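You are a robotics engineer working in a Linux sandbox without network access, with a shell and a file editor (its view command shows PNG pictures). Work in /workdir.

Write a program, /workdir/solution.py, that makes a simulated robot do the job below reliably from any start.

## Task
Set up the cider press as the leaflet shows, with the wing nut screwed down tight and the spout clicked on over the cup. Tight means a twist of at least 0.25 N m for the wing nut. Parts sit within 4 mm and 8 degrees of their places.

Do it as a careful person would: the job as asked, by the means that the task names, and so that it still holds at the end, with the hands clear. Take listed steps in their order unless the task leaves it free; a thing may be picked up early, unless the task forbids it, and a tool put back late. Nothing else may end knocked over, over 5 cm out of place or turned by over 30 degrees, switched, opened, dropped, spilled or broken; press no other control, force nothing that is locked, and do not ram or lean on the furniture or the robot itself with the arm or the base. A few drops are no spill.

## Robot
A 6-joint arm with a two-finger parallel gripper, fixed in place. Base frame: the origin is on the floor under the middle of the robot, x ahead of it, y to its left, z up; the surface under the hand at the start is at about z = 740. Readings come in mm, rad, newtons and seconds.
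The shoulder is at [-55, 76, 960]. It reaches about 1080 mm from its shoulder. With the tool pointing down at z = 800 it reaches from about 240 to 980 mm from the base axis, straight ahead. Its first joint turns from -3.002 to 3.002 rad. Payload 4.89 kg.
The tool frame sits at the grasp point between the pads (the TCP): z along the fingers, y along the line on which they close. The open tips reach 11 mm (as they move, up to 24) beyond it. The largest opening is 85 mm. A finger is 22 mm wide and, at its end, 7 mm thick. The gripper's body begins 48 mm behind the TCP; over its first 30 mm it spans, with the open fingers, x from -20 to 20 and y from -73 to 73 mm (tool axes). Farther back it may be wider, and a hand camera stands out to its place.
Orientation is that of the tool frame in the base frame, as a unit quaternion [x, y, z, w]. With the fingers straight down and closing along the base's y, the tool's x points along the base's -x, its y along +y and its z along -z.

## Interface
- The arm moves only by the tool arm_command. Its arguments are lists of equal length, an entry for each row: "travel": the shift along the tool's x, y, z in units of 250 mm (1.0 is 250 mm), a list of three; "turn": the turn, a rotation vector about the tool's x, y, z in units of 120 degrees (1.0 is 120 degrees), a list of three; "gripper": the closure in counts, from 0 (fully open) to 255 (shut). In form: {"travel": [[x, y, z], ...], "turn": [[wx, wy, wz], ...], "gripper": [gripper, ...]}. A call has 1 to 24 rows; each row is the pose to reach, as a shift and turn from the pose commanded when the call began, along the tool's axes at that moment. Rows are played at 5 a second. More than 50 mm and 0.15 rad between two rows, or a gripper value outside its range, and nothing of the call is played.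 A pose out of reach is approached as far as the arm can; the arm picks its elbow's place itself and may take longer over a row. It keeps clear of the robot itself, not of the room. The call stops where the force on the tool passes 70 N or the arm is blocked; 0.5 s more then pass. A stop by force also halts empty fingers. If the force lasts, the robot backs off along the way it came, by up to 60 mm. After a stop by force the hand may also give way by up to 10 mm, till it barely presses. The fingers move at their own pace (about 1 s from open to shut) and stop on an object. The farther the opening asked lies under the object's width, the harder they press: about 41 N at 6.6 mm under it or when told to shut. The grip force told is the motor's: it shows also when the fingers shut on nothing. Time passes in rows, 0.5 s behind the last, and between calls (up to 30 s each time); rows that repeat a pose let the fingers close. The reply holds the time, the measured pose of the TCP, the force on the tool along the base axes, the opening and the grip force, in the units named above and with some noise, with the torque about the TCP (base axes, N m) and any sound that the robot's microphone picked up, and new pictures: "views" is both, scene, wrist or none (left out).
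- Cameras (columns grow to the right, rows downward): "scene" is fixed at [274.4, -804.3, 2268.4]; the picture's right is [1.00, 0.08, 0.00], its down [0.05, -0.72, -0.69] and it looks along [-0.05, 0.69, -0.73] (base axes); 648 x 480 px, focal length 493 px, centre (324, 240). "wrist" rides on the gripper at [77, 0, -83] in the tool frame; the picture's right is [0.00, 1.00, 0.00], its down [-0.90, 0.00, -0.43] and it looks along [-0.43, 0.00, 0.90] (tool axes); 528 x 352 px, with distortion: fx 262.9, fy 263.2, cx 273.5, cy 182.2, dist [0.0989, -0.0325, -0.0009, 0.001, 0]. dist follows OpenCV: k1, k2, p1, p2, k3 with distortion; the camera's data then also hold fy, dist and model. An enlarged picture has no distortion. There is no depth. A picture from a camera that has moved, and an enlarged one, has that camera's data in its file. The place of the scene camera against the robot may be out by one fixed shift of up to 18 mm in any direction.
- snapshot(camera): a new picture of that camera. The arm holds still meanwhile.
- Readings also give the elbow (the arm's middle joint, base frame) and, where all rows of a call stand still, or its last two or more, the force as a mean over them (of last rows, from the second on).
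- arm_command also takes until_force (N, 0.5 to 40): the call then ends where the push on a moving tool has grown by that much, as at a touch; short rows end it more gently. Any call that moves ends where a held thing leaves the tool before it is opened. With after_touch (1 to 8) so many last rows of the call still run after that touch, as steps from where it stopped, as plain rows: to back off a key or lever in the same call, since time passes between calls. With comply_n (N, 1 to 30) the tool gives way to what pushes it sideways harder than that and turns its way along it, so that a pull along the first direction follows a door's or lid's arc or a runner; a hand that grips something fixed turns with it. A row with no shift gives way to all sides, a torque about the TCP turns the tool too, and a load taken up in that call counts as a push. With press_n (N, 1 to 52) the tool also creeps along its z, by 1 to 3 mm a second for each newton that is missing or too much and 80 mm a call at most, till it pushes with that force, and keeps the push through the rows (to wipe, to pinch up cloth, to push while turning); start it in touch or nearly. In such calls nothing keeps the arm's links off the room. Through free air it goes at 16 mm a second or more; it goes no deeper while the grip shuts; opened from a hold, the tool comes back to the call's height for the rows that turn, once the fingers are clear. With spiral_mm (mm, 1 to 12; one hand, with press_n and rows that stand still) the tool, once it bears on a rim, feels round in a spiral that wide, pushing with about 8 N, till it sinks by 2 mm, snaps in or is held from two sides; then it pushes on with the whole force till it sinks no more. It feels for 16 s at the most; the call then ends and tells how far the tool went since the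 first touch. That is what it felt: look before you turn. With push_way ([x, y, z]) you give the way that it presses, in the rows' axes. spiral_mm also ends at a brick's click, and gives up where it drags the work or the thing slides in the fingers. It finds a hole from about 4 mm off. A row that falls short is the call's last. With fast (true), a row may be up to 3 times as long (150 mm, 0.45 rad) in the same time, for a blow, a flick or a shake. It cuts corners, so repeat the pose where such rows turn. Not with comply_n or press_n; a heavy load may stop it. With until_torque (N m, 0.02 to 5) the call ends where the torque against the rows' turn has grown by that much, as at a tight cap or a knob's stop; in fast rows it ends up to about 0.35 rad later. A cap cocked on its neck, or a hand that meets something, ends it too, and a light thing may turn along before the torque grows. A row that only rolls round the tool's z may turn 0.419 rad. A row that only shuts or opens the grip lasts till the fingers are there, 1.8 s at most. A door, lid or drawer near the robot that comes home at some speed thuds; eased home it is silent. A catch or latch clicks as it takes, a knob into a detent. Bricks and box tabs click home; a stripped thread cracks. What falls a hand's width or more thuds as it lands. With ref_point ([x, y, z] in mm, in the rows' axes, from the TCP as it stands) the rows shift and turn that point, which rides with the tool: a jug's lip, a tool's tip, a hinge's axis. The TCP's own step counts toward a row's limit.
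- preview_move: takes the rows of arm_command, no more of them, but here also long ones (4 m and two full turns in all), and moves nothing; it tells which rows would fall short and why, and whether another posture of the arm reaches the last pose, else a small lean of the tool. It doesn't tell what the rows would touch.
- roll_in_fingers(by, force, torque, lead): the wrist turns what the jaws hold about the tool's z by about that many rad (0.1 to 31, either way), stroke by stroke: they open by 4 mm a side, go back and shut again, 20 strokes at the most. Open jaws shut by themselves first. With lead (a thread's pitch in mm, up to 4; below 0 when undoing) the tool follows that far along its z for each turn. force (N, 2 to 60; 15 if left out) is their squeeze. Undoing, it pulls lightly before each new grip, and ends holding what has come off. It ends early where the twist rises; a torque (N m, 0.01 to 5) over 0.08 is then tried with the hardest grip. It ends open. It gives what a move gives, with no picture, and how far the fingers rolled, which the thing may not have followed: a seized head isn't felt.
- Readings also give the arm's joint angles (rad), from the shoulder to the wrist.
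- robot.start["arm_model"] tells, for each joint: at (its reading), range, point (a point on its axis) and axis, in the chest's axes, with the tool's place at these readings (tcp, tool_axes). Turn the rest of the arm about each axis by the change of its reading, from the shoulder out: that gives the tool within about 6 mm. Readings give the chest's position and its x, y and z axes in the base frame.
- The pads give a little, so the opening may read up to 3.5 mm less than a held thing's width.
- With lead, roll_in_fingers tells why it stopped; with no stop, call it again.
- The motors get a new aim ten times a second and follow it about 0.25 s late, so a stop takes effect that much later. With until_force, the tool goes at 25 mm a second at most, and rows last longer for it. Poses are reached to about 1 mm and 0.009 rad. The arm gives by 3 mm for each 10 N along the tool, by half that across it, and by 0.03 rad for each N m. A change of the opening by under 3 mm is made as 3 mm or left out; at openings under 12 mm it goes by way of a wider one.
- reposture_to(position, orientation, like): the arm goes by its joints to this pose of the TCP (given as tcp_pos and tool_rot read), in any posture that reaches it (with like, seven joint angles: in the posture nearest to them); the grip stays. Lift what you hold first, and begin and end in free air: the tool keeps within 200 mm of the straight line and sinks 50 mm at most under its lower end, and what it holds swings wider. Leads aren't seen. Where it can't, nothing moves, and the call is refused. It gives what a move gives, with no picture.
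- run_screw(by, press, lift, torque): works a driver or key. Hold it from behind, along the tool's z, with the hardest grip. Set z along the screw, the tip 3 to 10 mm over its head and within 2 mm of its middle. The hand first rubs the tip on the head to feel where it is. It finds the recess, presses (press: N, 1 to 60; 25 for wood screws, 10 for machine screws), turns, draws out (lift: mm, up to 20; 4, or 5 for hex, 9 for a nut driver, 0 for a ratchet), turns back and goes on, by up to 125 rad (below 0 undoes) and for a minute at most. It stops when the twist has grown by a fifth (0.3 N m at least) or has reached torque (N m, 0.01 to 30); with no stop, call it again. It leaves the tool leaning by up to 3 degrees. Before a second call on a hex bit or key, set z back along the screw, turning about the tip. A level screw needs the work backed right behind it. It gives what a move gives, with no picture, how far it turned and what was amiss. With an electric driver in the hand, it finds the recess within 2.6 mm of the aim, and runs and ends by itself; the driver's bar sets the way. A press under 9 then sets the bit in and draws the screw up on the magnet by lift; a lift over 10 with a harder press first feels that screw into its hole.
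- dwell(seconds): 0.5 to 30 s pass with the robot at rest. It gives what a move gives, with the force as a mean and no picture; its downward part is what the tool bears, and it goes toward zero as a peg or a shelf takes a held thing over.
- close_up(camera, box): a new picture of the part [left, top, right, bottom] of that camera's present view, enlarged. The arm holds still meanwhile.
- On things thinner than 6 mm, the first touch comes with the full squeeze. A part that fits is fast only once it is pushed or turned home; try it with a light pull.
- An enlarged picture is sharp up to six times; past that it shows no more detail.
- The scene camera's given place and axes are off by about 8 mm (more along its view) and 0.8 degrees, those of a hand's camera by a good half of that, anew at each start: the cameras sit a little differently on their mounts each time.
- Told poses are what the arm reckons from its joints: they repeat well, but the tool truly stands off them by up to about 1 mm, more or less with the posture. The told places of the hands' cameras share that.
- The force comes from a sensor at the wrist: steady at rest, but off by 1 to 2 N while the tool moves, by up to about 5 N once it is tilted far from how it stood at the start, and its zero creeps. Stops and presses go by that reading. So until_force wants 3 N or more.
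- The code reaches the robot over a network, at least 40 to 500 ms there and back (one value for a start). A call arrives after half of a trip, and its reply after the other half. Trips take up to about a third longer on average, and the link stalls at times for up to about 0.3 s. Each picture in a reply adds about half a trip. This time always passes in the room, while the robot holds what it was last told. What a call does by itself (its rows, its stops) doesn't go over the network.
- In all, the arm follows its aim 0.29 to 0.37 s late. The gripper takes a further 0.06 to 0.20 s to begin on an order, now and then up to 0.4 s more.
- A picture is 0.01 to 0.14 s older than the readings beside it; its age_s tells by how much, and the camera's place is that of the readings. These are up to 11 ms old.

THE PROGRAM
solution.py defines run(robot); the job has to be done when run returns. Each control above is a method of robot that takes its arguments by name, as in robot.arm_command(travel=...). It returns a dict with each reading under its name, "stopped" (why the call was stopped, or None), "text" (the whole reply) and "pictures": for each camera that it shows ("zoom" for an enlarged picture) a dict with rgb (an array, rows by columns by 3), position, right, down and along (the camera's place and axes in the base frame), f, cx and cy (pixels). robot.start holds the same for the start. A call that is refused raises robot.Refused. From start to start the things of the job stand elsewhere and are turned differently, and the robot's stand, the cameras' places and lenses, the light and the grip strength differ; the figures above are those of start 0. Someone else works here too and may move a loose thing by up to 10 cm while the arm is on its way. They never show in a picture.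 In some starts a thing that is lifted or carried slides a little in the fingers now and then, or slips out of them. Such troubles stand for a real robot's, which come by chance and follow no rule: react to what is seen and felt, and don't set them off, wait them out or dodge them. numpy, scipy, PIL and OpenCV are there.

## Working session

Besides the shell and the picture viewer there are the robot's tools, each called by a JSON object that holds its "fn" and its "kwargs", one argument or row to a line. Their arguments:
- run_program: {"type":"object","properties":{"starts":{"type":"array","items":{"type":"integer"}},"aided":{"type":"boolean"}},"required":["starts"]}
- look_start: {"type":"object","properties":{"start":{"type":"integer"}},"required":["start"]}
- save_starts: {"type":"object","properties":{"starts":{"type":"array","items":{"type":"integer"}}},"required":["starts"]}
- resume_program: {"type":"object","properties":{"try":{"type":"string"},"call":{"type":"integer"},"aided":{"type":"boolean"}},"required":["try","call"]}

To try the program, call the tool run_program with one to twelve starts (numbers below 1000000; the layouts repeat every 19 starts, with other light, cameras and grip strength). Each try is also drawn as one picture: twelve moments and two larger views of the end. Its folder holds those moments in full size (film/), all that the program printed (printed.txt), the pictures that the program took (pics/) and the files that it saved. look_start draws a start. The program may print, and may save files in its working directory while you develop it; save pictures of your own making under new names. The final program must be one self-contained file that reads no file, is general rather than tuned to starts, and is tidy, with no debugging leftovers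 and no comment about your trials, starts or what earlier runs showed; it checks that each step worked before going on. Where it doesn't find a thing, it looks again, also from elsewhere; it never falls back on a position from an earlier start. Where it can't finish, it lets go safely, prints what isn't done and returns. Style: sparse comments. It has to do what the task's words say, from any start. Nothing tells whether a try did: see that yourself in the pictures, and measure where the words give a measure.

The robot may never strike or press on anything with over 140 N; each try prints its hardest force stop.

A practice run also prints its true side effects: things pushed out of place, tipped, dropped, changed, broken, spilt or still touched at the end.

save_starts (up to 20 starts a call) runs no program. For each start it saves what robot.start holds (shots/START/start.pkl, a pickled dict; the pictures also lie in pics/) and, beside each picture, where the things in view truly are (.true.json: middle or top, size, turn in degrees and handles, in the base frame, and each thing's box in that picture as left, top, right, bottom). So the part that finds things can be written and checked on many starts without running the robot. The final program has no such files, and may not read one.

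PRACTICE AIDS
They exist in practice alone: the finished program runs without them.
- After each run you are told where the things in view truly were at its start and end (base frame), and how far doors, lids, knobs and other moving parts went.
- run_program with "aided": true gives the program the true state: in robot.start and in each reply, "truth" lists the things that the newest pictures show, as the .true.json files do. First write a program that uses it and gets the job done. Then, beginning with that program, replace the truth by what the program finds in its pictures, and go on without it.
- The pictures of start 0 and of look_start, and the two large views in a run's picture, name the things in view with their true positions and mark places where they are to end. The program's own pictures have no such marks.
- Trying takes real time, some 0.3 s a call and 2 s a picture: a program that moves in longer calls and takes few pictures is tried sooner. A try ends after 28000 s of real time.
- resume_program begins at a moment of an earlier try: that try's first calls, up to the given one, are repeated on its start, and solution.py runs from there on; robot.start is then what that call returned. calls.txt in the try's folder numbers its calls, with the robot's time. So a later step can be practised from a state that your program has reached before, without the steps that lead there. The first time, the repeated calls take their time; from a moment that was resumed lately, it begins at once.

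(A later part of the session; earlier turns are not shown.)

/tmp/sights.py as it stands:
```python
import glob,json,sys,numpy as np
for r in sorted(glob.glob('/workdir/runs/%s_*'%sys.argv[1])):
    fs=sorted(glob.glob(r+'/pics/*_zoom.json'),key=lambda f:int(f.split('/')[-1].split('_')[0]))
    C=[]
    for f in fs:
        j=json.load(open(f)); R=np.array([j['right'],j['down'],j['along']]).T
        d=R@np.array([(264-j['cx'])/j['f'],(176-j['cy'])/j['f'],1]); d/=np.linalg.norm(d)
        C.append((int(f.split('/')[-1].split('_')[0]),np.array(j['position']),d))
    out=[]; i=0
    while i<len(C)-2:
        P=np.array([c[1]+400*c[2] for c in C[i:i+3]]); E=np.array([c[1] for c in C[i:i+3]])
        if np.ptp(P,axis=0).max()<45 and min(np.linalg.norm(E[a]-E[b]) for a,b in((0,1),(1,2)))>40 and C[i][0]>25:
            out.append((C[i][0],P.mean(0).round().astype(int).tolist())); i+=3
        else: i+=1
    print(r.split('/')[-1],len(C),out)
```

View /tmp/ev1.jpg

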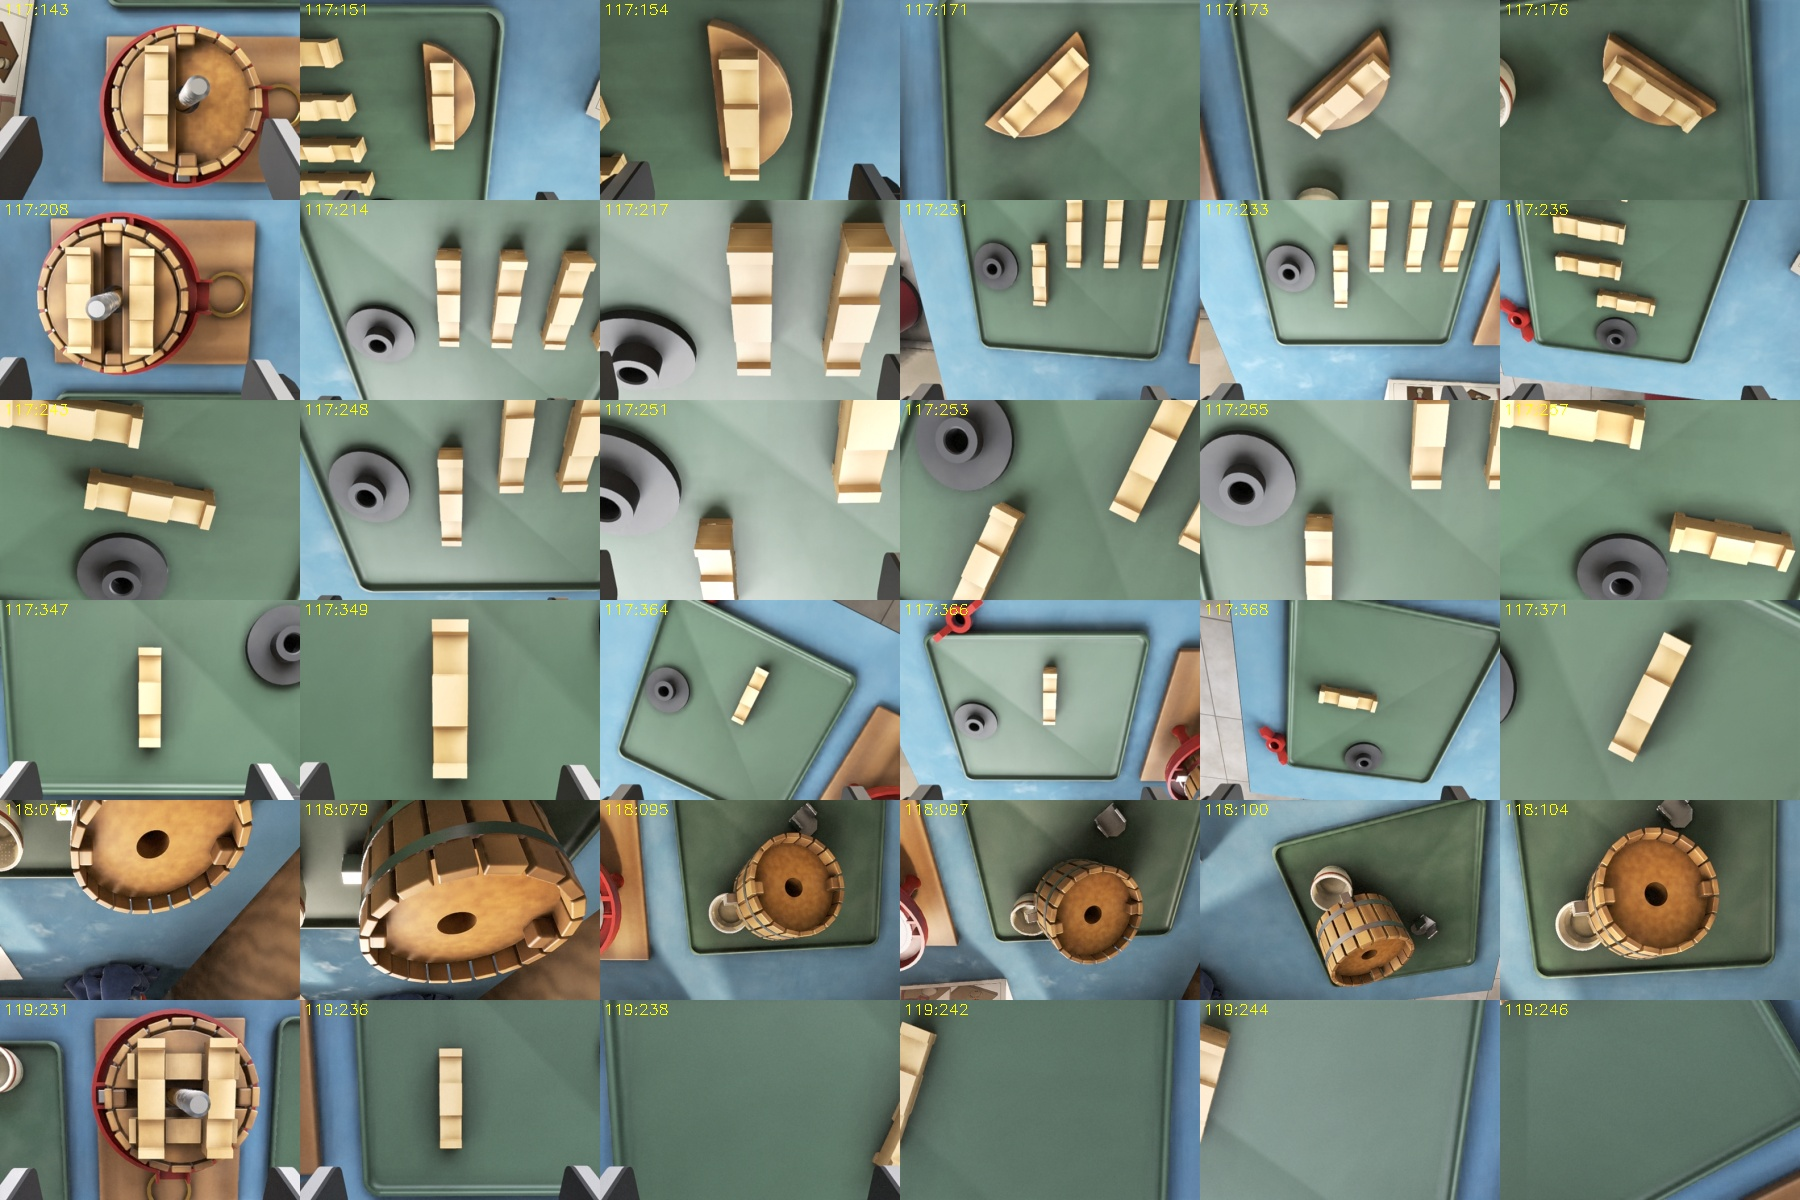

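View /tmp/ev2.jpg

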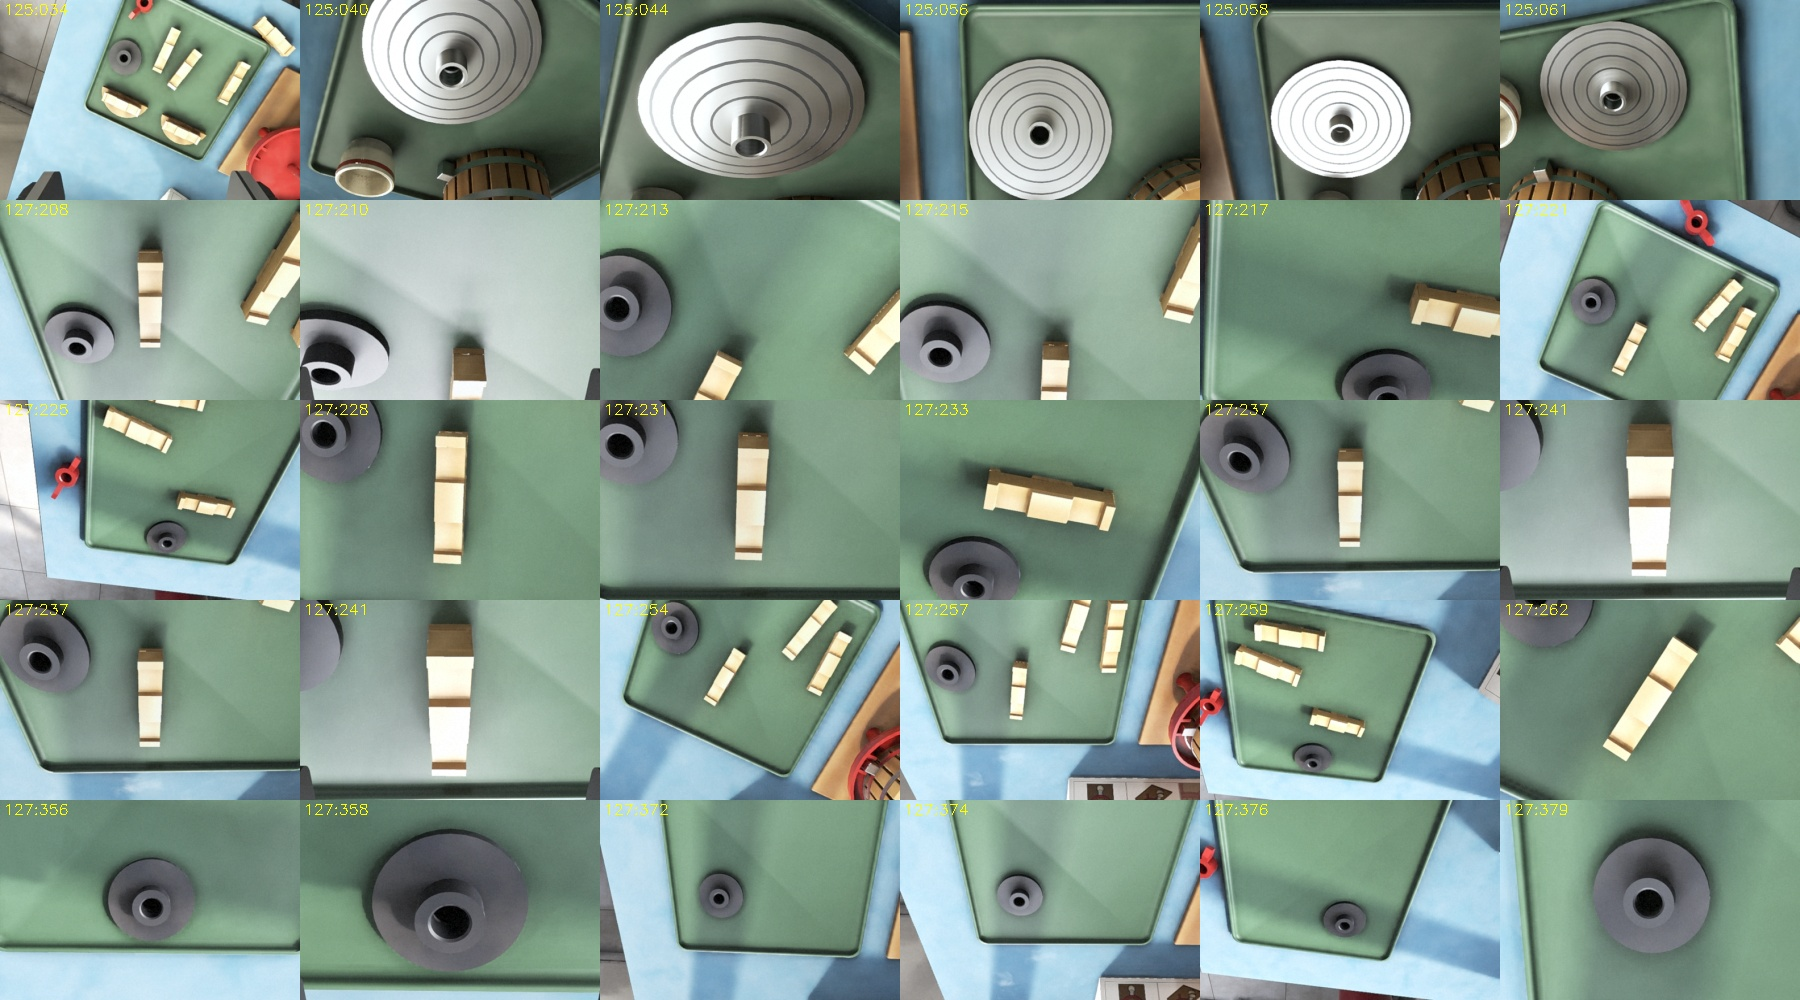

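View /tmp/ev3.jpg

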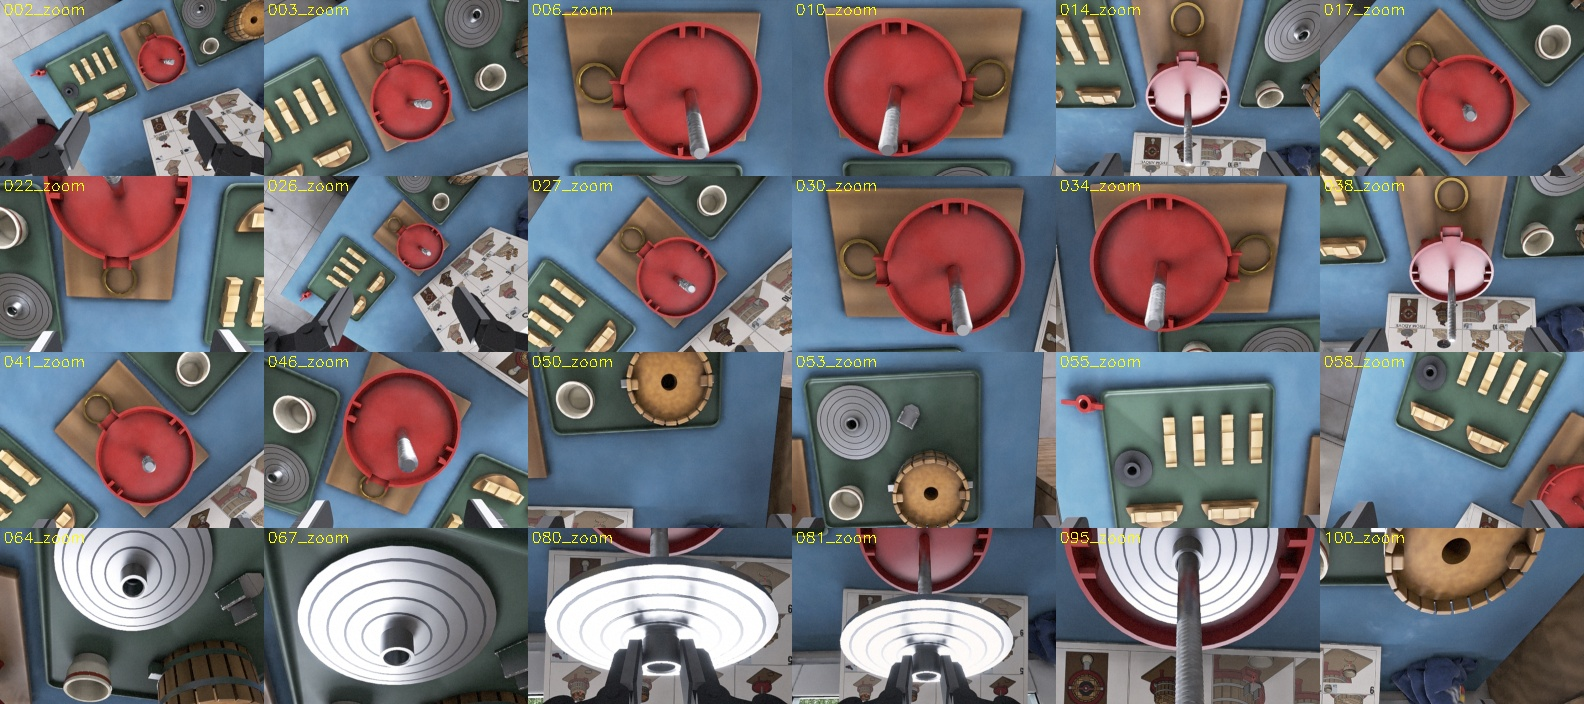

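```bash
cd /workdir; sed -n 18,50p runs/044_start112/notes.txt | cut -c1-170; grep -A1 -E '^\[(3[0-9]|4[0-1])\]' runs/044_start112/log.txt | cut -c1-330; grep -l MISSED runs/0[34]*/notes.txt | while read f; do grep -H -B6 MISSED $f | grep -E 'MISSED|plan ' | tail -2 | cut -c1-150; done
```

```text
[26 p11] found cup [-185.28   31.18   26.39] 0.77
[26 p11] found block [162.37 -89.07  16.49] 0.78
[26 p11] found block [306.86 -89.08  16.86] 0.72
[26 p11] found block [210.56 -89.2   16.81] 0.68
[26 p11] found block [ 295.06 -201.28   11.3 ] 0.66
[26 p11] found wing nut [ 381.17 -126.15   20.54] 0.69
[26 p11] found spout [-356.75  -95.33   18.09] 0.6
[27 p11] plan drain plate -0.1
[30 p12] refit cup 0.8 0.8 0.51 -0.32 [ 0.05 -0.26 -0.5 ]
[30 p12] refit spout 0.7 0.7 0.57 0.63 [-1.    0.28  0.02]
[30 p12] refit drain plate 0.71 0.72 0.34 -0.09 [-0.31 -0.47 -0.06]
[30 p12] plan drain plate -0.17
[32 p13] refit drain plate 0.71 0.71 0.06 0.01 [ 0.16 -0.16  0.11]
[32 p13] refit drain plate 0.7 0.7 0.07 -0.01 [-0.08  0.03 -0.01]
[37 p13] MISSED 9.2 0.1 [-1.2 -0.4  1.2] [ 0.13 -0.43  0.47]
[45 p16] sightings drain plate 85.2 (-258, -101, 15, 0, 0.74) (-256, -107, 28, 17, 0.32) (-271, -54, 53, 107, 0.3) (-279, -70, 61, 107, 0.27) (-250, -88, 53, 127, 0.24)
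[45 p16] EXAMINED drain plate [-258. -102.   16.] 0 0.74
[46 p16] plan drain plate -0.07
[49 p17] refit spout 0.69 0.7 1.09 -0.45 [ 0.48  0.33 -0.23]
[49 p17] refit drain plate 0.71 0.71 0.05 -0.34 [ 0.38 -0.51  0.26]
[49 p17] plan drain plate -0.17
[52 p18] refit drain plate 0.73 0.74 0.13 -0.24 [0.23 0.15 0.05]
[52 p18] refit drain plate 0.7 0.7 0.09 -0.25 [-0.09 -0.08 -0.02]
[57 p18] gripped 21.4 26.4 [-0.5  1.7  0.7] [-0.04  0.28 -0.23]
[58 p18] lifted 21.4 27.1 [-0.9  2.2 -1.1] [-0.36 -0.13 -0.01]
[62 p19] held [-0.06  0.2  -0.6 ] [ 0.31 -0.2   0.18] [0.72 0.72 0.72]
[63 p20] stand [-0.45 -0.28  0.18] -0.03 0.58
[63 p20] off [-0.44 -0.22 -0.17] [-0.11  0.69  0.36]
[65 p20] lower 159.4 [ -0.09  -0.49 159.14] [ 0.1 -0.3  0.3] False
[66 p20] lower 148.4 [ -0.29  -0.19 148.44] [0.4 0.1 0.3] False
[68 p20] lower 4 [-0.39  0.11  4.24] [ 0.5 -0.2  0. ] False
[69 p20] lower -3 [0.11 0.41 1.14] [ 0.1 -0.2  1.8] True
[74 p21] seated drain plate [-0.11 -0.08  0.05] [ 0.46 -0.44 -0.  ] 0.8
[30] close_up {'camera': 'wrist', 'box': [128.7337646311433, 0.0, 426.5580278899376, 198.5495088391962]}
   1.82 times; it has an f, cx and cy of its own
[31] arm_command {'until_force': 8}
   clock: 82.0 | tcp_pos: [452.3, 294.5, 823.2] | tool_rot: [-0.584, 0.76, 0.174, 0.226] | force: [-0.8, 0.1, 1.1] | moment: [-0.14, -0.09, -0.05] | gripper_width: 85.1 | grip_force: 0.0 | joint angles: [0.091, 0.298, 0.0, 2.452, 2.971, 1.033, -1.159] | elbow: [183.0, 18.0, 1366.1] | joints allow a turn about the tool's z of: [4
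[32] close_up {'camera': 'wrist', 'box': [130.51037210201352, 20.641901240952905, 426.75480228473884, 218.1381880294365]}
   1.83 times; it has an f, cx and cy of its own
[33] arm_command {}
   clock: 84.2 | tcp_pos: [452.2, 294.5, 823.1] | tool_rot: [-0.584, 0.76, 0.174, 0.226] | force: [-0.7, -0.1, 1.1] | mean force: [-0.74, -0.07, 1.14] | moment: [-0.12, -0.06, -0.04] | gripper_width: 35.6 | grip_force: 0.0 | joint angles: [0.091, 0.297, 0.0, 2.452, 2.971, 1.033, -1.159] | elbow: [183.0, 18.0, 1366.1] | joints al
[34] arm_command {}
   clock: 85.4 | tcp_pos: [452.6, 293.6, 823.1] | tool_rot: [-0.584, 0.76, 0.174, 0.226] | force: [-0.8, -0.2, 1.1] | moment: [-0.12, -0.09, -0.06] | gripper_width: 35.6 | grip_force: 0.0 | joint angles: [0.087, 0.297, 0.0, 2.452, 2.969, 1.031, -1.162] | elbow: [183.0, 18.0, 1366.1] | joints allow a turn about the tool's z of: [
[35] arm_command {'until_force': 6}
   clock: 87.8 | tcp_pos: [452.4, 293.4, 786.0] | tool_rot: [-0.584, 0.76, 0.174, 0.226] | force: [-1.0, -0.3, 1.4] | moment: [-0.12, -0.1, -0.06] | gripper_width: 35.6 | grip_force: 0.1 | joint angles: [0.087, 0.428, 0.0, 2.463, 3.108, 1.031, -1.162] | elbow: [234.8, 22.0, 1347.0] | joints allow a turn about the tool's z of: [4
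[36] arm_command {'until_force': 5}
   clock: 89.8 | tcp_pos: [452.3, 293.7, 778.6] | tool_rot: [-0.584, 0.76, 0.174, 0.226] | force: [-1.0, -0.4, 1.1] | moment: [-0.08, -0.12, -0.06] | gripper_width: 35.6 | grip_force: 0.1 | joint angles: [0.087, 0.456, 0.0, 2.463, 3.136, 1.031, -1.162] | elbow: [245.0, 23.0, 1342.0] | joints allow a turn about the tool's z of: [
[37] arm_command {}
   clock: 91.3 | tcp_pos: [452.3, 293.7, 778.6] | tool_rot: [-0.584, 0.76, 0.174, 0.226] | force: [-1.2, -0.4, 1.2] | mean force: [-1.06, -0.32, 0.84] | moment: [-0.1, -0.14, -0.09] | gripper_width: 9.2 | grip_force: 0.1 | joint angles: [0.087, 0.456, 0.0, 2.463, 3.136, 1.031, -1.162] | elbow: [245.0, 23.0, 1342.0] | joints allo
[38] arm_command {}
   clock: 92.8 | tcp_pos: [452.3, 293.7, 778.6] | tool_rot: [-0.584, 0.76, 0.174, 0.226] | force: [-1.0, -0.2, 0.5] | mean force: [-1.07, -0.29, 0.83] | moment: [-0.06, -0.14, -0.08] | gripper_width: 35.3 | grip_force: 0.1 | joint angles: [0.087, 0.456, 0.0, 2.463, 3.136, 1.031, -1.162] | elbow: [245.0, 23.0, 1342.0] | joints al
[39] arm_command {}
   clock: 94.5 | tcp_pos: [452.0, 294.1, 823.0] | tool_rot: [-0.584, 0.76, 0.174, 0.226] | force: [-0.8, -0.3, 0.7] | moment: [-0.07, -0.09, -0.07] | gripper_width: 35.3 | grip_force: 0.1 | joint angles: [0.089, 0.297, 0.0, 2.454, 2.969, 1.031, -1.161] | elbow: [183.0, 18.1, 1366.1] | joints allow a turn about the tool's z of: [
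[40] arm_command {}
   clock: 99.7 | tcp_pos: [479.1, 329.8, 1059.0] | tool_rot: [-0.381, 0.918, -0.041, -0.097] | force: [-0.1, 0.5, 0.0] | moment: [-0.07, 0.0, 0.0] | gripper_width: 35.3 | grip_force: 0.1 | joint angles: [0.447, 0.195, 0.0, 1.532, 1.529, 1.642, -0.333] | elbow: [132.1, 41.9, 1376.9] | joints allow a turn about the tool's z of: [3
[41] close_up {'camera': 'wrist', 'box': [189.95934733598767, 80.75455292472392, 360.55279294782736, 194.48351666595036]}
   3.13 times; it has an f, cx and cy of its own
runs/033_start70/notes.txt-[195 p45] plan block 0.76
runs/033_start70/notes.txt:[202 p46] MISSED 5.5 0.1 [ 0.2 -0.8  1.1] [-0.34 -0.12 -0.08]
runs/034_start76/notes.txt-[172 p46] plan block 0.88
runs/034_start76/notes.txt:[180 p47] MISSED 7.5 0.0 [-0.4  0.7 -0.1] [-0.11 -0.09 -0.02]
runs/034_start79/notes.txt-[683 p169] plan cup inf
runs/034_start79/notes.txt:[691 p170] MISSED 28.9 0.1 [-0.2 -0.1  1.2] [ 0.61 -0.48 -0.19]
runs/035_start79/notes.txt-[139 p49] plan cup 2.2
runs/035_start79/notes.txt:[145 p50] MISSED 70.7 0.1 [ 1.   1.1 -0.1] [-0.02  0.08 26.04]
runs/042_start99/notes.txt-[213 p74] plan spout inf
runs/042_start99/notes.txt:[221 p75] MISSED 11.6 0.0 [-1.5  1.5  0.8] [-0.02 -0.2  -0.06]
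runs/044_start105/notes.txt-[437 p93] plan wing nut inf
runs/044_start105/notes.txt:[445 p94] MISSED 50.4 0.7 [-1.1  2.8  1.2] [0.07 0.08 0.09]
runs/044_start112/notes.txt-[30 p12] plan drain plate -0.17
runs/044_start112/notes.txt:[37 p13] MISSED 9.2 0.1 [-1.2 -0.4  1.2] [ 0.13 -0.43  0.47]
```

{"fn": "run_program", "kwargs": {
  "starts": [128,129,130,131,132,133,134,135,136,137,138,139]
}}

```text
start 128: the program ran to its end; ended at 1044 s after 498 calls; force stops 0; side effects: none; picture: runs/047_start128/film.png
truly, at the start (base frame, mm): cider press stand middle [649.0, 282.0, 852.0], turned -45.0 degrees; drain plate middle [429.0, 369.0, 756.0], turned -49.0 degrees; apple pulp basket middle [431.0, 537.0, 783.0], turned -49.0 degrees; half board middle [849.0, 187.0, 760.0], turned -44.0 degrees; half board middle [995.0, -3.0, 754.0], turned -135.0 degrees; press block middle [722.0, 120.0, 757.0], turned 46.0 degrees; press block middle [756.0, 87.0, 757.0], turned 46.0 degrees; press block middle [790.0, 53.0, 757.0], turned 46.0 degrees; press block middle [825.0, 20.0, 757.0], turned 46.0 degrees; pressure plate middle [905.0, 4.0, 756.0], turned -44.0 degrees; cider cup middle [534.0, 470.0, 766.0], turned 136.0 degrees; wing nut middle [978.0, 80.0, 760.0], turned -112.0 degrees; juice spout middle [374.0, 458.0, 758.0], turned -91.0 degrees
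truly, at the end (base frame, mm): cider press stand middle [649.0, 282.0, 852.0], turned -45.0 degrees; drain plate middle [673.0, 306.0, 818.0], turned -78.0 degrees; apple pulp basket middle [673.0, 306.0, 849.0], turned -45.0 degrees; half board middle [695.0, 327.0, 885.0], turned -45.0 degrees; half board middle [651.0, 284.0, 885.0], turned 135.0 degrees; press block middle [689.0, 322.0, 916.0], turned 134.0 degrees; press block middle [690.0, 289.0, 902.0], turned 44.0 degrees; press block middle [656.0, 323.0, 902.0], turned 45.0 degrees; press block middle [655.0, 289.0, 916.0], turned 134.0 degrees; pressure plate middle [673.0, 306.0, 937.0], turned -121.0 degrees; cider cup middle [586.0, 218.0, 774.0], turned 136.0 degrees; wing nut middle [673.0, 306.0, 961.0], turned -43.0 degrees; juice spout middle [603.0, 236.0, 816.0], turned -45.0 degrees; painted tray middle [833.0, 74.0, 747.0], turned -44.0 degrees; painted tray middle [426.0, 460.0, 747.0], turned -49.0 degrees; cider press leaflet middle [866.0, 516.0, 873.0], turned -47.0 degrees
The cider press is set up.

start 129: the program ran to its end; ended at 1059 s after 530 calls; force stops 0; side effects: none; picture: runs/047_start129/film.png
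truly, at the start (base frame, mm): cider press stand middle [614.0, 387.0, 852.0], turned -45.0 degrees; drain plate middle [421.0, 484.0, 756.0], turned -45.0 degrees; apple pulp basket middle [412.0, 653.0, 783.0], turned -45.0 degrees; half board middle [818.0, 299.0, 760.0], turned -45.0 degrees; half board middle [914.0, 203.0, 760.0], turned -45.0 degrees; press block middle [690.0, 233.0, 757.0], turned 45.0 degrees; press block middle [724.0, 199.0, 757.0], turned 45.0 degrees; press block middle [730.0, 144.0, 757.0], turned -132.0 degrees; press block middle [792.0, 132.0, 757.0], turned 45.0 degrees; pressure plate middle [889.0, 127.0, 756.0], turned -53.0 degrees; cider cup middle [529.0, 564.0, 766.0], turned -45.0 degrees; wing nut middle [817.0, -35.0, 754.0], turned -178.0 degrees; juice spout middle [262.0, 590.0, 758.0], turned -12.0 degrees; painted tray middle [801.0, 186.0, 747.0], turned -45.0 degrees; painted tray middle [412.0, 575.0, 747.0], turned -45.0 degrees
truly, at the end (base frame, mm): cider press stand middle [561.0, 356.0, 852.0], turned -45.0 degrees; drain plate middle [585.0, 380.0, 818.0], turned -99.0 degrees; apple pulp basket middle [585.0, 381.0, 849.0], turned -45.0 degrees; half board middle [607.0, 402.0, 885.0], turned -45.0 degrees; half board middle [563.0, 359.0, 885.0], turned 135.0 degrees; press block middle [568.0, 364.0, 916.0], turned 133.0 degrees; press block middle [569.0, 397.0, 902.0], turned 44.0 degrees; press block middle [603.0, 397.0, 916.0], turned -46.0 degrees; press block middle [602.0, 363.0, 902.0], turned 44.0 degrees; pressure plate middle [585.0, 380.0, 937.0], turned -145.0 degrees; cider cup middle [498.0, 293.0, 774.0], turned -79.0 degrees; wing nut middle [585.0, 380.0, 961.0], turned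 163.0 degrees; juice spout middle [515.0, 310.0, 816.0], turned -45.0 degrees; painted tray middle [412.0, 575.0, 747.0], turned -45.0 degrees; painted tray middle [801.0, 186.0, 747.0], turned -45.0 degrees
The cider press is set up.

start 130: the program ran to its end; ended at 1144 s after 553 calls; force stops 0; side effects: none; picture: runs/047_start130/film.png
truly, at the start (base frame, mm): cider press stand middle [578.0, 281.0, 852.0], turned -45.0 degrees; drain plate middle [385.0, 378.0, 756.0], turned -45.0 degrees; apple pulp basket middle [377.0, 547.0, 783.0], turned -45.0 degrees; half board middle [782.0, 193.0, 760.0], turned -45.0 degrees; half board middle [911.0, -26.0, 754.0], turned -145.0 degrees; press block middle [655.0, 127.0, 757.0], turned 45.0 degrees; press block middle [654.0, 76.0, 757.0], turned 39.0 degrees; press block middle [711.0, 28.0, 757.0], turned -131.0 degrees; press block middle [757.0, 25.0, 757.0], turned 45.0 degrees; pressure plate middle [837.0, 9.0, 756.0], turned -45.0 degrees; cider cup middle [494.0, 458.0, 766.0], turned -45.0 degrees; juice spout middle [292.0, 471.0, 758.0], turned -172.0 degrees; painted tray middle [766.0, 80.0, 747.0], turned -45.0 degrees; painted tray middle [377.0, 469.0, 747.0], turned -45.0 degrees
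truly, at the end (base frame, mm): cider press stand middle [578.0, 281.0, 852.0], turned -45.0 degrees; drain plate middle [603.0, 306.0, 818.0], turned -29.0 degrees; apple pulp basket middle [603.0, 306.0, 849.0], turned -45.0 degrees; half board middle [625.0, 328.0, 885.0], turned -45.0 degrees; half board middle [581.0, 285.0, 885.0], turned 135.0 degrees; press block middle [586.0, 324.0, 902.0], turned 44.0 degrees; press block middle [586.0, 290.0, 916.0], turned -46.0 degrees; press block middle [620.0, 323.0, 916.0], turned -46.0 degrees; press block middle [620.0, 289.0, 902.0], turned -136.0 degrees; pressure plate middle [603.0, 306.0, 937.0], turned -121.0 degrees; cider cup middle [515.0, 219.0, 774.0], turned 29.0 degrees; wing nut middle [602.0, 305.0, 961.0], turned -12.0 degrees; juice spout middle [533.0, 236.0, 816.0], turned -45.0 degrees; painted tray middle [766.0, 80.0, 747.0], turned -45.0 degrees; painted tray middle [377.0, 469.0, 747.0], turned -45.0 degrees
The cider press is set up.

start 131: the program ran to its end; ended at 1031 s after 518 calls; force stops 0; side effects: none; picture: runs/047_start131/film.png
truly, at the start (base frame, mm): cider press stand middle [649.0, 211.0, 852.0], turned -45.0 degrees; drain plate middle [456.0, 308.0, 756.0], turned -45.0 degrees; apple pulp basket middle [447.0, 476.0, 783.0], turned -45.0 degrees; half board middle [853.0, 122.0, 760.0], turned -45.0 degrees; half board middle [949.0, 26.0, 760.0], turned -45.0 degrees; press block middle [725.0, 57.0, 757.0], turned 45.0 degrees; press block middle [759.0, 23.0, 757.0], turned 45.0 degrees; press block middle [740.0, -116.0, 751.0], turned -31.0 degrees; press block middle [827.0, -45.0, 757.0], turned 45.0 degrees; pressure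 plate middle [907.0, -61.0, 756.0], turned -45.0 degrees; cider cup middle [564.0, 388.0, 766.0], turned -45.0 degrees; wing nut middle [854.0, -124.0, 760.0], turned 163.0 degrees; juice spout middle [353.0, 420.0, 758.0], turned -128.0 degrees
truly, at the end (base frame, mm): cider press stand middle [649.0, 211.0, 852.0], turned -45.0 degrees; drain plate middle [674.0, 235.0, 818.0], turned -75.0 degrees; apple pulp basket middle [673.0, 235.0, 849.0], turned -45.0 degrees; half board middle [694.0, 256.0, 885.0], turned -45.0 degrees; half board middle [651.0, 213.0, 885.0], turned 135.0 degrees; press block middle [690.0, 252.0, 916.0], turned -46.0 degrees; press block middle [690.0, 218.0, 902.0], turned 44.0 degrees; press block middle [656.0, 219.0, 916.0], turned 135.0 degrees; press block middle [657.0, 252.0, 902.0], turned -135.0 degrees; pressure plate middle [673.0, 235.0, 937.0], turned -121.0 degrees; cider cup middle [586.0, 148.0, 774.0], turned -45.0 degrees; wing nut middle [673.0, 235.0, 961.0], turned 141.0 degrees; juice spout middle [604.0, 165.0, 816.0], turned -45.0 degrees; painted tray middle [448.0, 398.0, 747.0], turned -45.0 degrees; painted tray middle [837.0, 9.0, 747.0], turned -45.0 degrees
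The cider press is set up.

start 132: the program ran to its end; ended at 1237 s after 607 calls; force stops 0; side effects: none; picture: runs/047_start132/film.png
truly, at the start (base frame, mm): cider press stand middle [649.0, 211.0, 852.0], turned -45.0 degrees; drain plate middle [456.0, 308.0, 756.0], turned -45.0 degrees; apple pulp basket middle [448.0, 476.0, 783.0], turned -45.0 degrees; half board middle [853.0, 122.0, 760.0], turned -45.0 degrees; half board middle [949.0, 26.0, 760.0], turned -45.0 degrees; press block middle [725.0, 57.0, 757.0], turned 45.0 degrees; press block middle [759.0, 23.0, 757.0], turned 45.0 degrees; press block middle [793.0, -11.0, 757.0], turned 45.0 degrees; press block middle [827.0, -45.0, 757.0], turned 45.0 degrees; pressure plate middle [890.0, -75.0, 756.0], turned 51.0 degrees; cider cup middle [564.0, 387.0, 766.0], turned -45.0 degrees; wing nut middle [841.0, -120.0, 760.0], turned -45.0 degrees; juice spout middle [361.0, 426.0, 758.0], turned -162.0 degrees; painted tray middle [448.0, 398.0, 747.0], turned -45.0 degrees
truly, at the end (base frame, mm): cider press stand middle [649.0, 211.0, 852.0], turned -45.0 degrees; drain plate middle [674.0, 235.0, 818.0], turned -75.0 degrees; apple pulp basket middle [674.0, 235.0, 849.0], turned -45.0 degrees; half board middle [696.0, 256.0, 885.0], turned -45.0 degrees; half board middle [653.0, 214.0, 885.0], turned 135.0 degrees; press block middle [692.0, 252.0, 916.0], turned -45.0 degrees; press block middle [691.0, 218.0, 902.0], turned 44.0 degrees; press block middle [657.0, 253.0, 902.0], turned -136.0 degrees; press block middle [656.0, 218.0, 916.0], turned 134.0 degrees; pressure plate middle [674.0, 235.0, 937.0], turned -65.0 degrees; cider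 cup middle [586.0, 148.0, 774.0], turned -41.0 degrees; wing nut middle [673.0, 235.0, 961.0], turned -42.0 degrees; juice spout middle [603.0, 165.0, 816.0], turned -45.0 degrees; painted tray middle [448.0, 398.0, 747.0], turned -45.0 degrees; painted tray middle [837.0, 9.0, 747.0], turned -45.0 degrees
The cider press is set up.

start 133: the program ran to its end; ended at 1233 s after 611 calls; force stops 0; side effects: none; picture: runs/047_start133/film.png
truly, at the start (base frame, mm): cider press stand middle [614.0, 317.0, 852.0], turned -45.0 degrees; drain plate middle [421.0, 414.0, 756.0], turned -45.0 degrees; apple pulp basket middle [412.0, 582.0, 783.0], turned -45.0 degrees; half board middle [818.0, 228.0, 760.0], turned -45.0 degrees; half board middle [914.0, 132.0, 760.0], turned -45.0 degrees; press block middle [690.0, 163.0, 757.0], turned 45.0 degrees; press block middle [724.0, 129.0, 757.0], turned 45.0 degrees; press block middle [746.0, 50.0, 757.0], turned -24.0 degrees; press block middle [815.0, 141.0, 757.0], turned 147.0 degrees; pressure plate middle [872.0, 45.0, 756.0], turned -45.0 degrees; cider cup middle [552.0, 511.0, 766.0], turned 120.0 degrees; wing nut middle [822.0, -89.0, 754.0], turned -3.0 degrees; juice spout middle [270.0, 487.0, 758.0], turned 22.0 degrees; painted tray middle [412.0, 504.0, 747.0], turned -45.0 degrees
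truly, at the end (base frame, mm): cider press stand middle [614.0, 317.0, 852.0], turned -45.0 degrees; drain plate middle [638.0, 342.0, 818.0], turned -45.0 degrees; apple pulp basket middle [638.0, 342.0, 849.0], turned -45.0 degrees; half board middle [660.0, 363.0, 885.0], turned -45.0 degrees; half board middle [617.0, 320.0, 885.0], turned 135.0 degrees; press block middle [621.0, 326.0, 916.0], turned 134.0 degrees; press block middle [622.0, 359.0, 902.0], turned 44.0 degrees; press block middle [655.0, 359.0, 916.0], turned 134.0 degrees; press block middle [655.0, 325.0, 902.0], turned -136.0 degrees; pressure plate middle [638.0, 342.0, 937.0], turned -121.0 degrees; cider cup middle [550.0, 254.0, 774.0], turned 37.0 degrees; wing nut middle [638.0, 341.0, 961.0], turned -21.0 degrees; juice spout middle [568.0, 271.0, 816.0], turned -45.0 degrees; painted tray middle [412.0, 504.0, 747.0], turned -45.0 degrees; painted tray middle [801.0, 115.0, 747.0], turned -45.0 degrees
The cider press is set up.

start 134: the program ran to its end; ended at 1115 s after 520 calls; force stops 0; side effects: none; picture: runs/047_start134/film.png
truly, at the start (base frame, mm): cider press stand middle [649.0, 282.0, 852.0], turned -45.0 degrees; drain plate middle [423.0, 379.0, 756.0], turned -52.0 degrees; apple pulp basket middle [435.0, 547.0, 783.0], turned -52.0 degrees; half board middle [853.0, 193.0, 760.0], turned -45.0 degrees; half board middle [949.0, 97.0, 760.0], turned -45.0 degrees; press block middle [725.0, 127.0, 757.0], turned 45.0 degrees; press block middle [729.0, 84.0, 757.0], turned -132.0 degrees; press block middle [813.0, 81.0, 757.0], turned -152.0 degrees; press block middle [827.0, 26.0, 757.0], turned 45.0 degrees; pressure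 plate middle [907.0, 9.0, 756.0], turned -45.0 degrees; cider cup middle [544.0, 473.0, 766.0], turned 115.0 degrees; wing nut middle [708.0, -16.0, 754.0], turned -33.0 degrees; juice spout middle [352.0, 471.0, 758.0], turned -135.0 degrees; painted tray middle [836.0, 80.0, 747.0], turned -45.0 degrees
truly, at the end (base frame, mm): cider press stand middle [649.0, 282.0, 852.0], turned -45.0 degrees; drain plate middle [673.0, 306.0, 818.0], turned -52.0 degrees; apple pulp basket middle [673.0, 305.0, 849.0], turned -45.0 degrees; half board middle [695.0, 327.0, 885.0], turned -45.0 degrees; half board middle [652.0, 284.0, 885.0], turned 135.0 degrees; press block middle [656.0, 288.0, 916.0], turned -45.0 degrees; press block middle [690.0, 322.0, 916.0], turned 135.0 degrees; press block middle [691.0, 288.0, 902.0], turned -135.0 degrees; press block middle [656.0, 323.0, 902.0], turned 45.0 degrees; pressure plate middle [674.0, 305.0, 937.0], turned 45.0 degrees; cider cup middle [586.0, 218.0, 774.0], turned 84.0 degrees; wing nut middle [673.0, 306.0, 961.0], turned 160.0 degrees; juice spout middle [604.0, 236.0, 816.0], turned -45.0 degrees; painted tray middle [836.0, 80.0, 747.0], turned -45.0 degrees; painted tray middle [425.0, 470.0, 747.0], turned -52.0 degrees; cider press leaflet middle [891.0, 499.0, 873.0], turned -44.0 degrees
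The cider press is set up.

start 135: the program ran to its end; ended at 1014 s after 494 calls; force stops 0; side effects: none; picture: runs/047_start135/film.png
truly, at the start (base frame, mm): cider press stand middle [649.0, 352.0, 852.0], turned -45.0 degrees; drain plate middle [456.0, 449.0, 756.0], turned -45.0 degrees; apple pulp basket middle [448.0, 617.0, 783.0], turned -45.0 degrees; half board middle [853.0, 263.0, 760.0], turned -45.0 degrees; half board middle [949.0, 167.0, 760.0], turned -45.0 degrees; press block middle [725.0, 198.0, 757.0], turned 45.0 degrees; press block middle [759.0, 164.0, 757.0], turned 45.0 degrees; press block middle [968.0, 37.0, 751.0], turned 33.0 degrees; press block middle [835.0, 115.0, 757.0], turned 56.0 degrees; pressure plate middle [907.0, 80.0, 756.0], turned -45.0 degrees; cider cup middle [564.0, 529.0, 766.0], turned -45.0 degrees; wing nut middle [815.0, -56.0, 756.0], turned -160.0 degrees; juice spout middle [370.0, 553.0, 758.0], turned 132.0 degrees; painted tray middle [448.0, 540.0, 747.0], turned -45.0 degrees
truly, at the end (base frame, mm): cider press stand middle [649.0, 352.0, 852.0], turned -45.0 degrees; drain plate middle [674.0, 377.0, 818.0], turned -45.0 degrees; apple pulp basket middle [674.0, 377.0, 849.0], turned -45.0 degrees; half board middle [696.0, 398.0, 885.0], turned -45.0 degrees; half board middle [653.0, 355.0, 885.0], turned 134.0 degrees; press block middle [691.0, 394.0, 916.0], turned -44.0 degrees; press block middle [657.0, 394.0, 902.0], turned 45.0 degrees; press block middle [657.0, 360.0, 916.0], turned 135.0 degrees; press block middle [691.0, 360.0, 902.0], turned -135.0 degrees; pressure plate middle [674.0, 377.0, 937.0], turned 44.0 degrees; cider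 cup middle [586.0, 290.0, 774.0], turned -46.0 degrees; wing nut middle [673.0, 376.0, 961.0], turned 136.0 degrees; juice spout middle [603.0, 307.0, 816.0], turned -45.0 degrees; painted tray middle [837.0, 151.0, 747.0], turned -45.0 degrees; painted tray middle [448.0, 540.0, 747.0], turned -45.0 degrees
The cider press is set up.

start 136: the program ran to its end; ended at 1114 s after 521 calls; force stops 0; side effects: none; picture: runs/047_start136/film.png
truly, at the start (base frame, mm): cider press stand middle [755.0, 246.0, 852.0], turned -45.0 degrees; drain plate middle [562.0, 343.0, 756.0], turned -45.0 degrees; apple pulp basket middle [554.0, 511.0, 783.0], turned -45.0 degrees; half board middle [959.0, 157.0, 760.0], turned -45.0 degrees; half board middle [1055.0, 61.0, 760.0], turned -45.0 degrees; press block middle [832.0, 92.0, 757.0], turned 45.0 degrees; press block middle [866.0, 58.0, 757.0], turned 45.0 degrees; press block middle [899.0, 24.0, 757.0], turned 45.0 degrees; press block middle [933.0, -10.0, 757.0], turned 45.0 degrees; pressure plate middle [1013.0, -26.0, 756.0], turned -45.0 degrees; cider cup middle [670.0, 423.0, 766.0], turned -45.0 degrees; wing nut middle [899.0, -127.0, 757.0], turned -11.0 degrees; juice spout middle [435.0, 473.0, 758.0], turned 145.0 degrees; painted tray middle [554.0, 433.0, 747.0], turned -45.0 degrees
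truly, at the end (base frame, mm): cider press stand middle [755.0, 246.0, 852.0], turned -45.0 degrees; drain plate middle [780.0, 271.0, 818.0], turned -45.0 degrees; apple pulp basket middle [780.0, 271.0, 849.0], turned -45.0 degrees; half board middle [758.0, 250.0, 885.0], turned 135.0 degrees; half board middle [801.0, 293.0, 885.0], turned -45.0 degrees; press block middle [797.0, 289.0, 916.0], turned 135.0 degrees; press block middle [763.0, 288.0, 902.0], turned 45.0 degrees; press block middle [763.0, 254.0, 916.0], turned 135.0 degrees; press block middle [796.0, 254.0, 902.0], turned 45.0 degrees; pressure plate middle [779.0, 271.0, 937.0], turned 3.0 degrees; cider cup middle [693.0, 183.0, 774.0], turned -75.0 degrees; wing nut middle [779.0, 270.0, 961.0], turned -16.0 degrees; juice spout middle [710.0, 200.0, 816.0], turned -45.0 degrees; painted tray middle [554.0, 433.0, 747.0], turned -45.0 degrees; painted tray middle [943.0, 45.0, 747.0], turned -45.0 degrees
The cider press is set up.

start 137: the program ran to its end; ended at 948 s after 485 calls; force stops 0; side effects: none; picture: runs/047_start137/film.png
truly, at the start (base frame, mm): cider press stand middle [614.0, 317.0, 852.0], turned -45.0 degrees; drain plate middle [404.0, 413.0, 756.0], turned -41.0 degrees; apple pulp basket middle [385.0, 581.0, 783.0], turned -41.0 degrees; half board middle [818.0, 228.0, 760.0], turned -45.0 degrees; half board middle [914.0, 132.0, 760.0], turned -45.0 degrees; press block middle [689.0, 175.0, 757.0], turned -137.0 degrees; press block middle [703.0, 106.0, 757.0], turned -120.0 degrees; press block middle [817.0, -8.0, 757.0], turned 103.0 degrees; press block middle [792.0, 61.0, 757.0], turned 45.0 degrees; pressure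 plate middle [872.0, 45.0, 756.0], turned -45.0 degrees; cider cup middle [491.0, 504.0, 766.0], turned -41.0 degrees; wing nut middle [713.0, -34.0, 754.0], turned 4.0 degrees; juice spout middle [331.0, 490.0, 758.0], turned -180.0 degrees; painted tray middle [801.0, 115.0, 747.0], turned -45.0 degrees
truly, at the end (base frame, mm): cider press stand middle [614.0, 317.0, 852.0], turned -45.0 degrees; drain plate middle [638.0, 342.0, 818.0], turned -42.0 degrees; apple pulp basket middle [638.0, 342.0, 849.0], turned -45.0 degrees; half board middle [660.0, 362.0, 885.0], turned -45.0 degrees; half board middle [616.0, 319.0, 885.0], turned 135.0 degrees; press block middle [621.0, 323.0, 916.0], turned -45.0 degrees; press block middle [655.0, 357.0, 916.0], turned 136.0 degrees; press block middle [655.0, 324.0, 902.0], turned -135.0 degrees; press block middle [621.0, 358.0, 902.0], turned 45.0 degrees; pressure plate middle [638.0, 342.0, 937.0], turned 45.0 degrees; cider cup middle [550.0, 254.0, 774.0], turned -71.0 degrees; wing nut middle [638.0, 341.0, 961.0], turned -19.0 degrees; juice spout middle [568.0, 271.0, 816.0], turned -45.0 degrees; painted tray middle [801.0, 115.0, 747.0], turned -45.0 degrees; painted tray middle [390.0, 503.0, 747.0], turned -41.0 degrees
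The cider press is set up.

start 138: the program ran to its end; ended at 1147 s after 588 calls; force stops 0; side effects: none; picture: runs/047_start138/film.png
truly, at the start (base frame, mm): cider press stand middle [684.0, 175.0, 852.0], turned -45.0 degrees; drain plate middle [472.0, 254.0, 756.0], turned -45.0 degrees; apple pulp basket middle [463.0, 422.0, 783.0], turned -45.0 degrees; half board middle [888.0, 87.0, 760.0], turned -45.0 degrees; half board middle [985.0, -10.0, 760.0], turned -45.0 degrees; press block middle [761.0, 21.0, 757.0], turned 45.0 degrees; press block middle [795.0, -13.0, 757.0], turned 45.0 degrees; press block middle [904.0, -239.0, 751.0], turned -136.0 degrees; press block middle [893.0, -13.0, 757.0], turned 131.0 degrees; pressure plate middle [943.0, -97.0, 756.0], turned -45.0 degrees; cider cup middle [585.0, 364.0, 766.0], turned 117.0 degrees; wing nut middle [989.0, -153.0, 754.0], turned 48.0 degrees; painted tray middle [463.0, 345.0, 747.0], turned -45.0 degrees; painted tray middle [872.0, -26.0, 747.0], turned -45.0 degrees
truly, at the end (base frame, mm): cider press stand middle [685.0, 175.0, 852.0], turned -45.0 degrees; drain plate middle [709.0, 200.0, 818.0], turned -133.0 degrees; apple pulp basket middle [709.0, 200.0, 849.0], turned -45.0 degrees; half board middle [688.0, 178.0, 885.0], turned 135.0 degrees; half board middle [730.0, 221.0, 885.0], turned -45.0 degrees; press block middle [692.0, 217.0, 902.0], turned 44.0 degrees; press block middle [727.0, 216.0, 916.0], turned 134.0 degrees; press block middle [692.0, 183.0, 916.0], turned -46.0 degrees; press block middle [726.0, 182.0, 902.0], turned -136.0 degrees; pressure plate middle [710.0, 200.0, 937.0], turned 44.0 degrees;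 cider cup middle [622.0, 113.0, 774.0], turned -172.0 degrees; wing nut middle [709.0, 199.0, 961.0], turned 126.0 degrees; juice spout middle [639.0, 130.0, 816.0], turned -45.0 degrees; painted tray middle [463.0, 344.0, 747.0], turned -45.0 degrees; painted tray middle [872.0, -26.0, 747.0], turned -45.0 degrees
truly, parts that move: radio tuning knob turns from 0 (shut) to 270 (open) degrees: 0 at the start, 0 to 0 on the way, 0 at the end
The cider press is set up.

start 139: the program ran to its end; ended at 960 s after 501 calls; force stops 0; side effects: none; picture: runs/047_start139/film.png
truly, at the start (base frame, mm): cider press stand middle [614.0, 175.0, 852.0], turned -45.0 degrees; drain plate middle [421.0, 272.0, 756.0], turned -45.0 degrees; apple pulp basket middle [412.0, 441.0, 783.0], turned -45.0 degrees; half board middle [818.0, 87.0, 760.0], turned -45.0 degrees; half board middle [914.0, -10.0, 760.0], turned -45.0 degrees; press block middle [690.0, 21.0, 757.0], turned 45.0 degrees; press block middle [724.0, -13.0, 757.0], turned 45.0 degrees; press block middle [744.0, -91.0, 757.0], turned -133.0 degrees; press block middle [997.0, -72.0, 751.0], turned -126.0 degrees; pressure plate middle [872.0, -97.0, 756.0], turned -45.0 degrees; cider cup middle [529.0, 352.0, 766.0], turned -45.0 degrees; wing nut middle [757.0, -198.0, 754.0], turned -28.0 degrees; juice spout middle [257.0, 368.0, 758.0], turned -152.0 degrees; painted tray middle [412.0, 363.0, 747.0], turned -45.0 degrees
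truly, at the end (base frame, mm): cider press stand middle [614.0, 175.0, 852.0], turned -45.0 degrees; drain plate middle [638.0, 200.0, 818.0], turned -91.0 degrees; apple pulp basket middle [638.0, 201.0, 849.0], turned -45.0 degrees; half board middle [659.0, 221.0, 885.0], turned -45.0 degrees; half board middle [617.0, 178.0, 885.0], turned 135.0 degrees; press block middle [655.0, 217.0, 916.0], turned -46.0 degrees; press block middle [621.0, 217.0, 902.0], turned 44.0 degrees; press block middle [654.0, 183.0, 902.0], turned 45.0 degrees; press block middle [621.0, 183.0, 916.0], turned 134.0 degrees; pressure plate middle [638.0, 200.0, 937.0], turned -121.0 degrees; cider cup middle [551.0, 113.0, 774.0], turned -60.0 degrees; wing nut middle [638.0, 199.0, 961.0], turned -29.0 degrees; juice spout middle [568.0, 130.0, 816.0], turned -45.0 degrees; painted tray middle [412.0, 363.0, 747.0], turned -45.0 degrees; painted tray middle [801.0, -26.0, 747.0], turned -45.0 degrees
The cider press is set up.
```

```bash
cd /workdir; python3 /tmp/sights.py 047; cmp solution.py dev/final1.py && echo same
```

```text
047_start128 86 []
047_start129 105 [(30, [573, 362, 768])]
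047_start130 100 [(530, [808, 122, 762])]
047_start131 91 [(160, [952, 31, 761])]
047_start132 112 [(157, [952, 33, 763]), (273, [762, 154, 758]), (281, [782, 136, 758]), (309, [828, 99, 764]), (395, [786, 128, 758]), (402, [798, 115, 758])]
047_start133 115 [(187, [816, 140, 758]), (526, [453, 545, 762]), (578, [420, 452, 757]), (585, [408, 494, 760]), (610, [429, 414, 757]), (617, [431, 420, 759])]
047_start134 94 [(339, [839, 114, 758]), (347, [792, 64, 762])]
047_start135 86 []
047_start136 91 [(170, [565, 354, 762])]
047_start137 84 []
047_start138 110 [(59, [472, 261, 758]), (68, [472, 260, 758]), (133, [469, 424, 759]), (142, [469, 426, 786]), (561, [586, 371, 758]), (568, [591, 364, 770])]
047_start139 86 []
same
```

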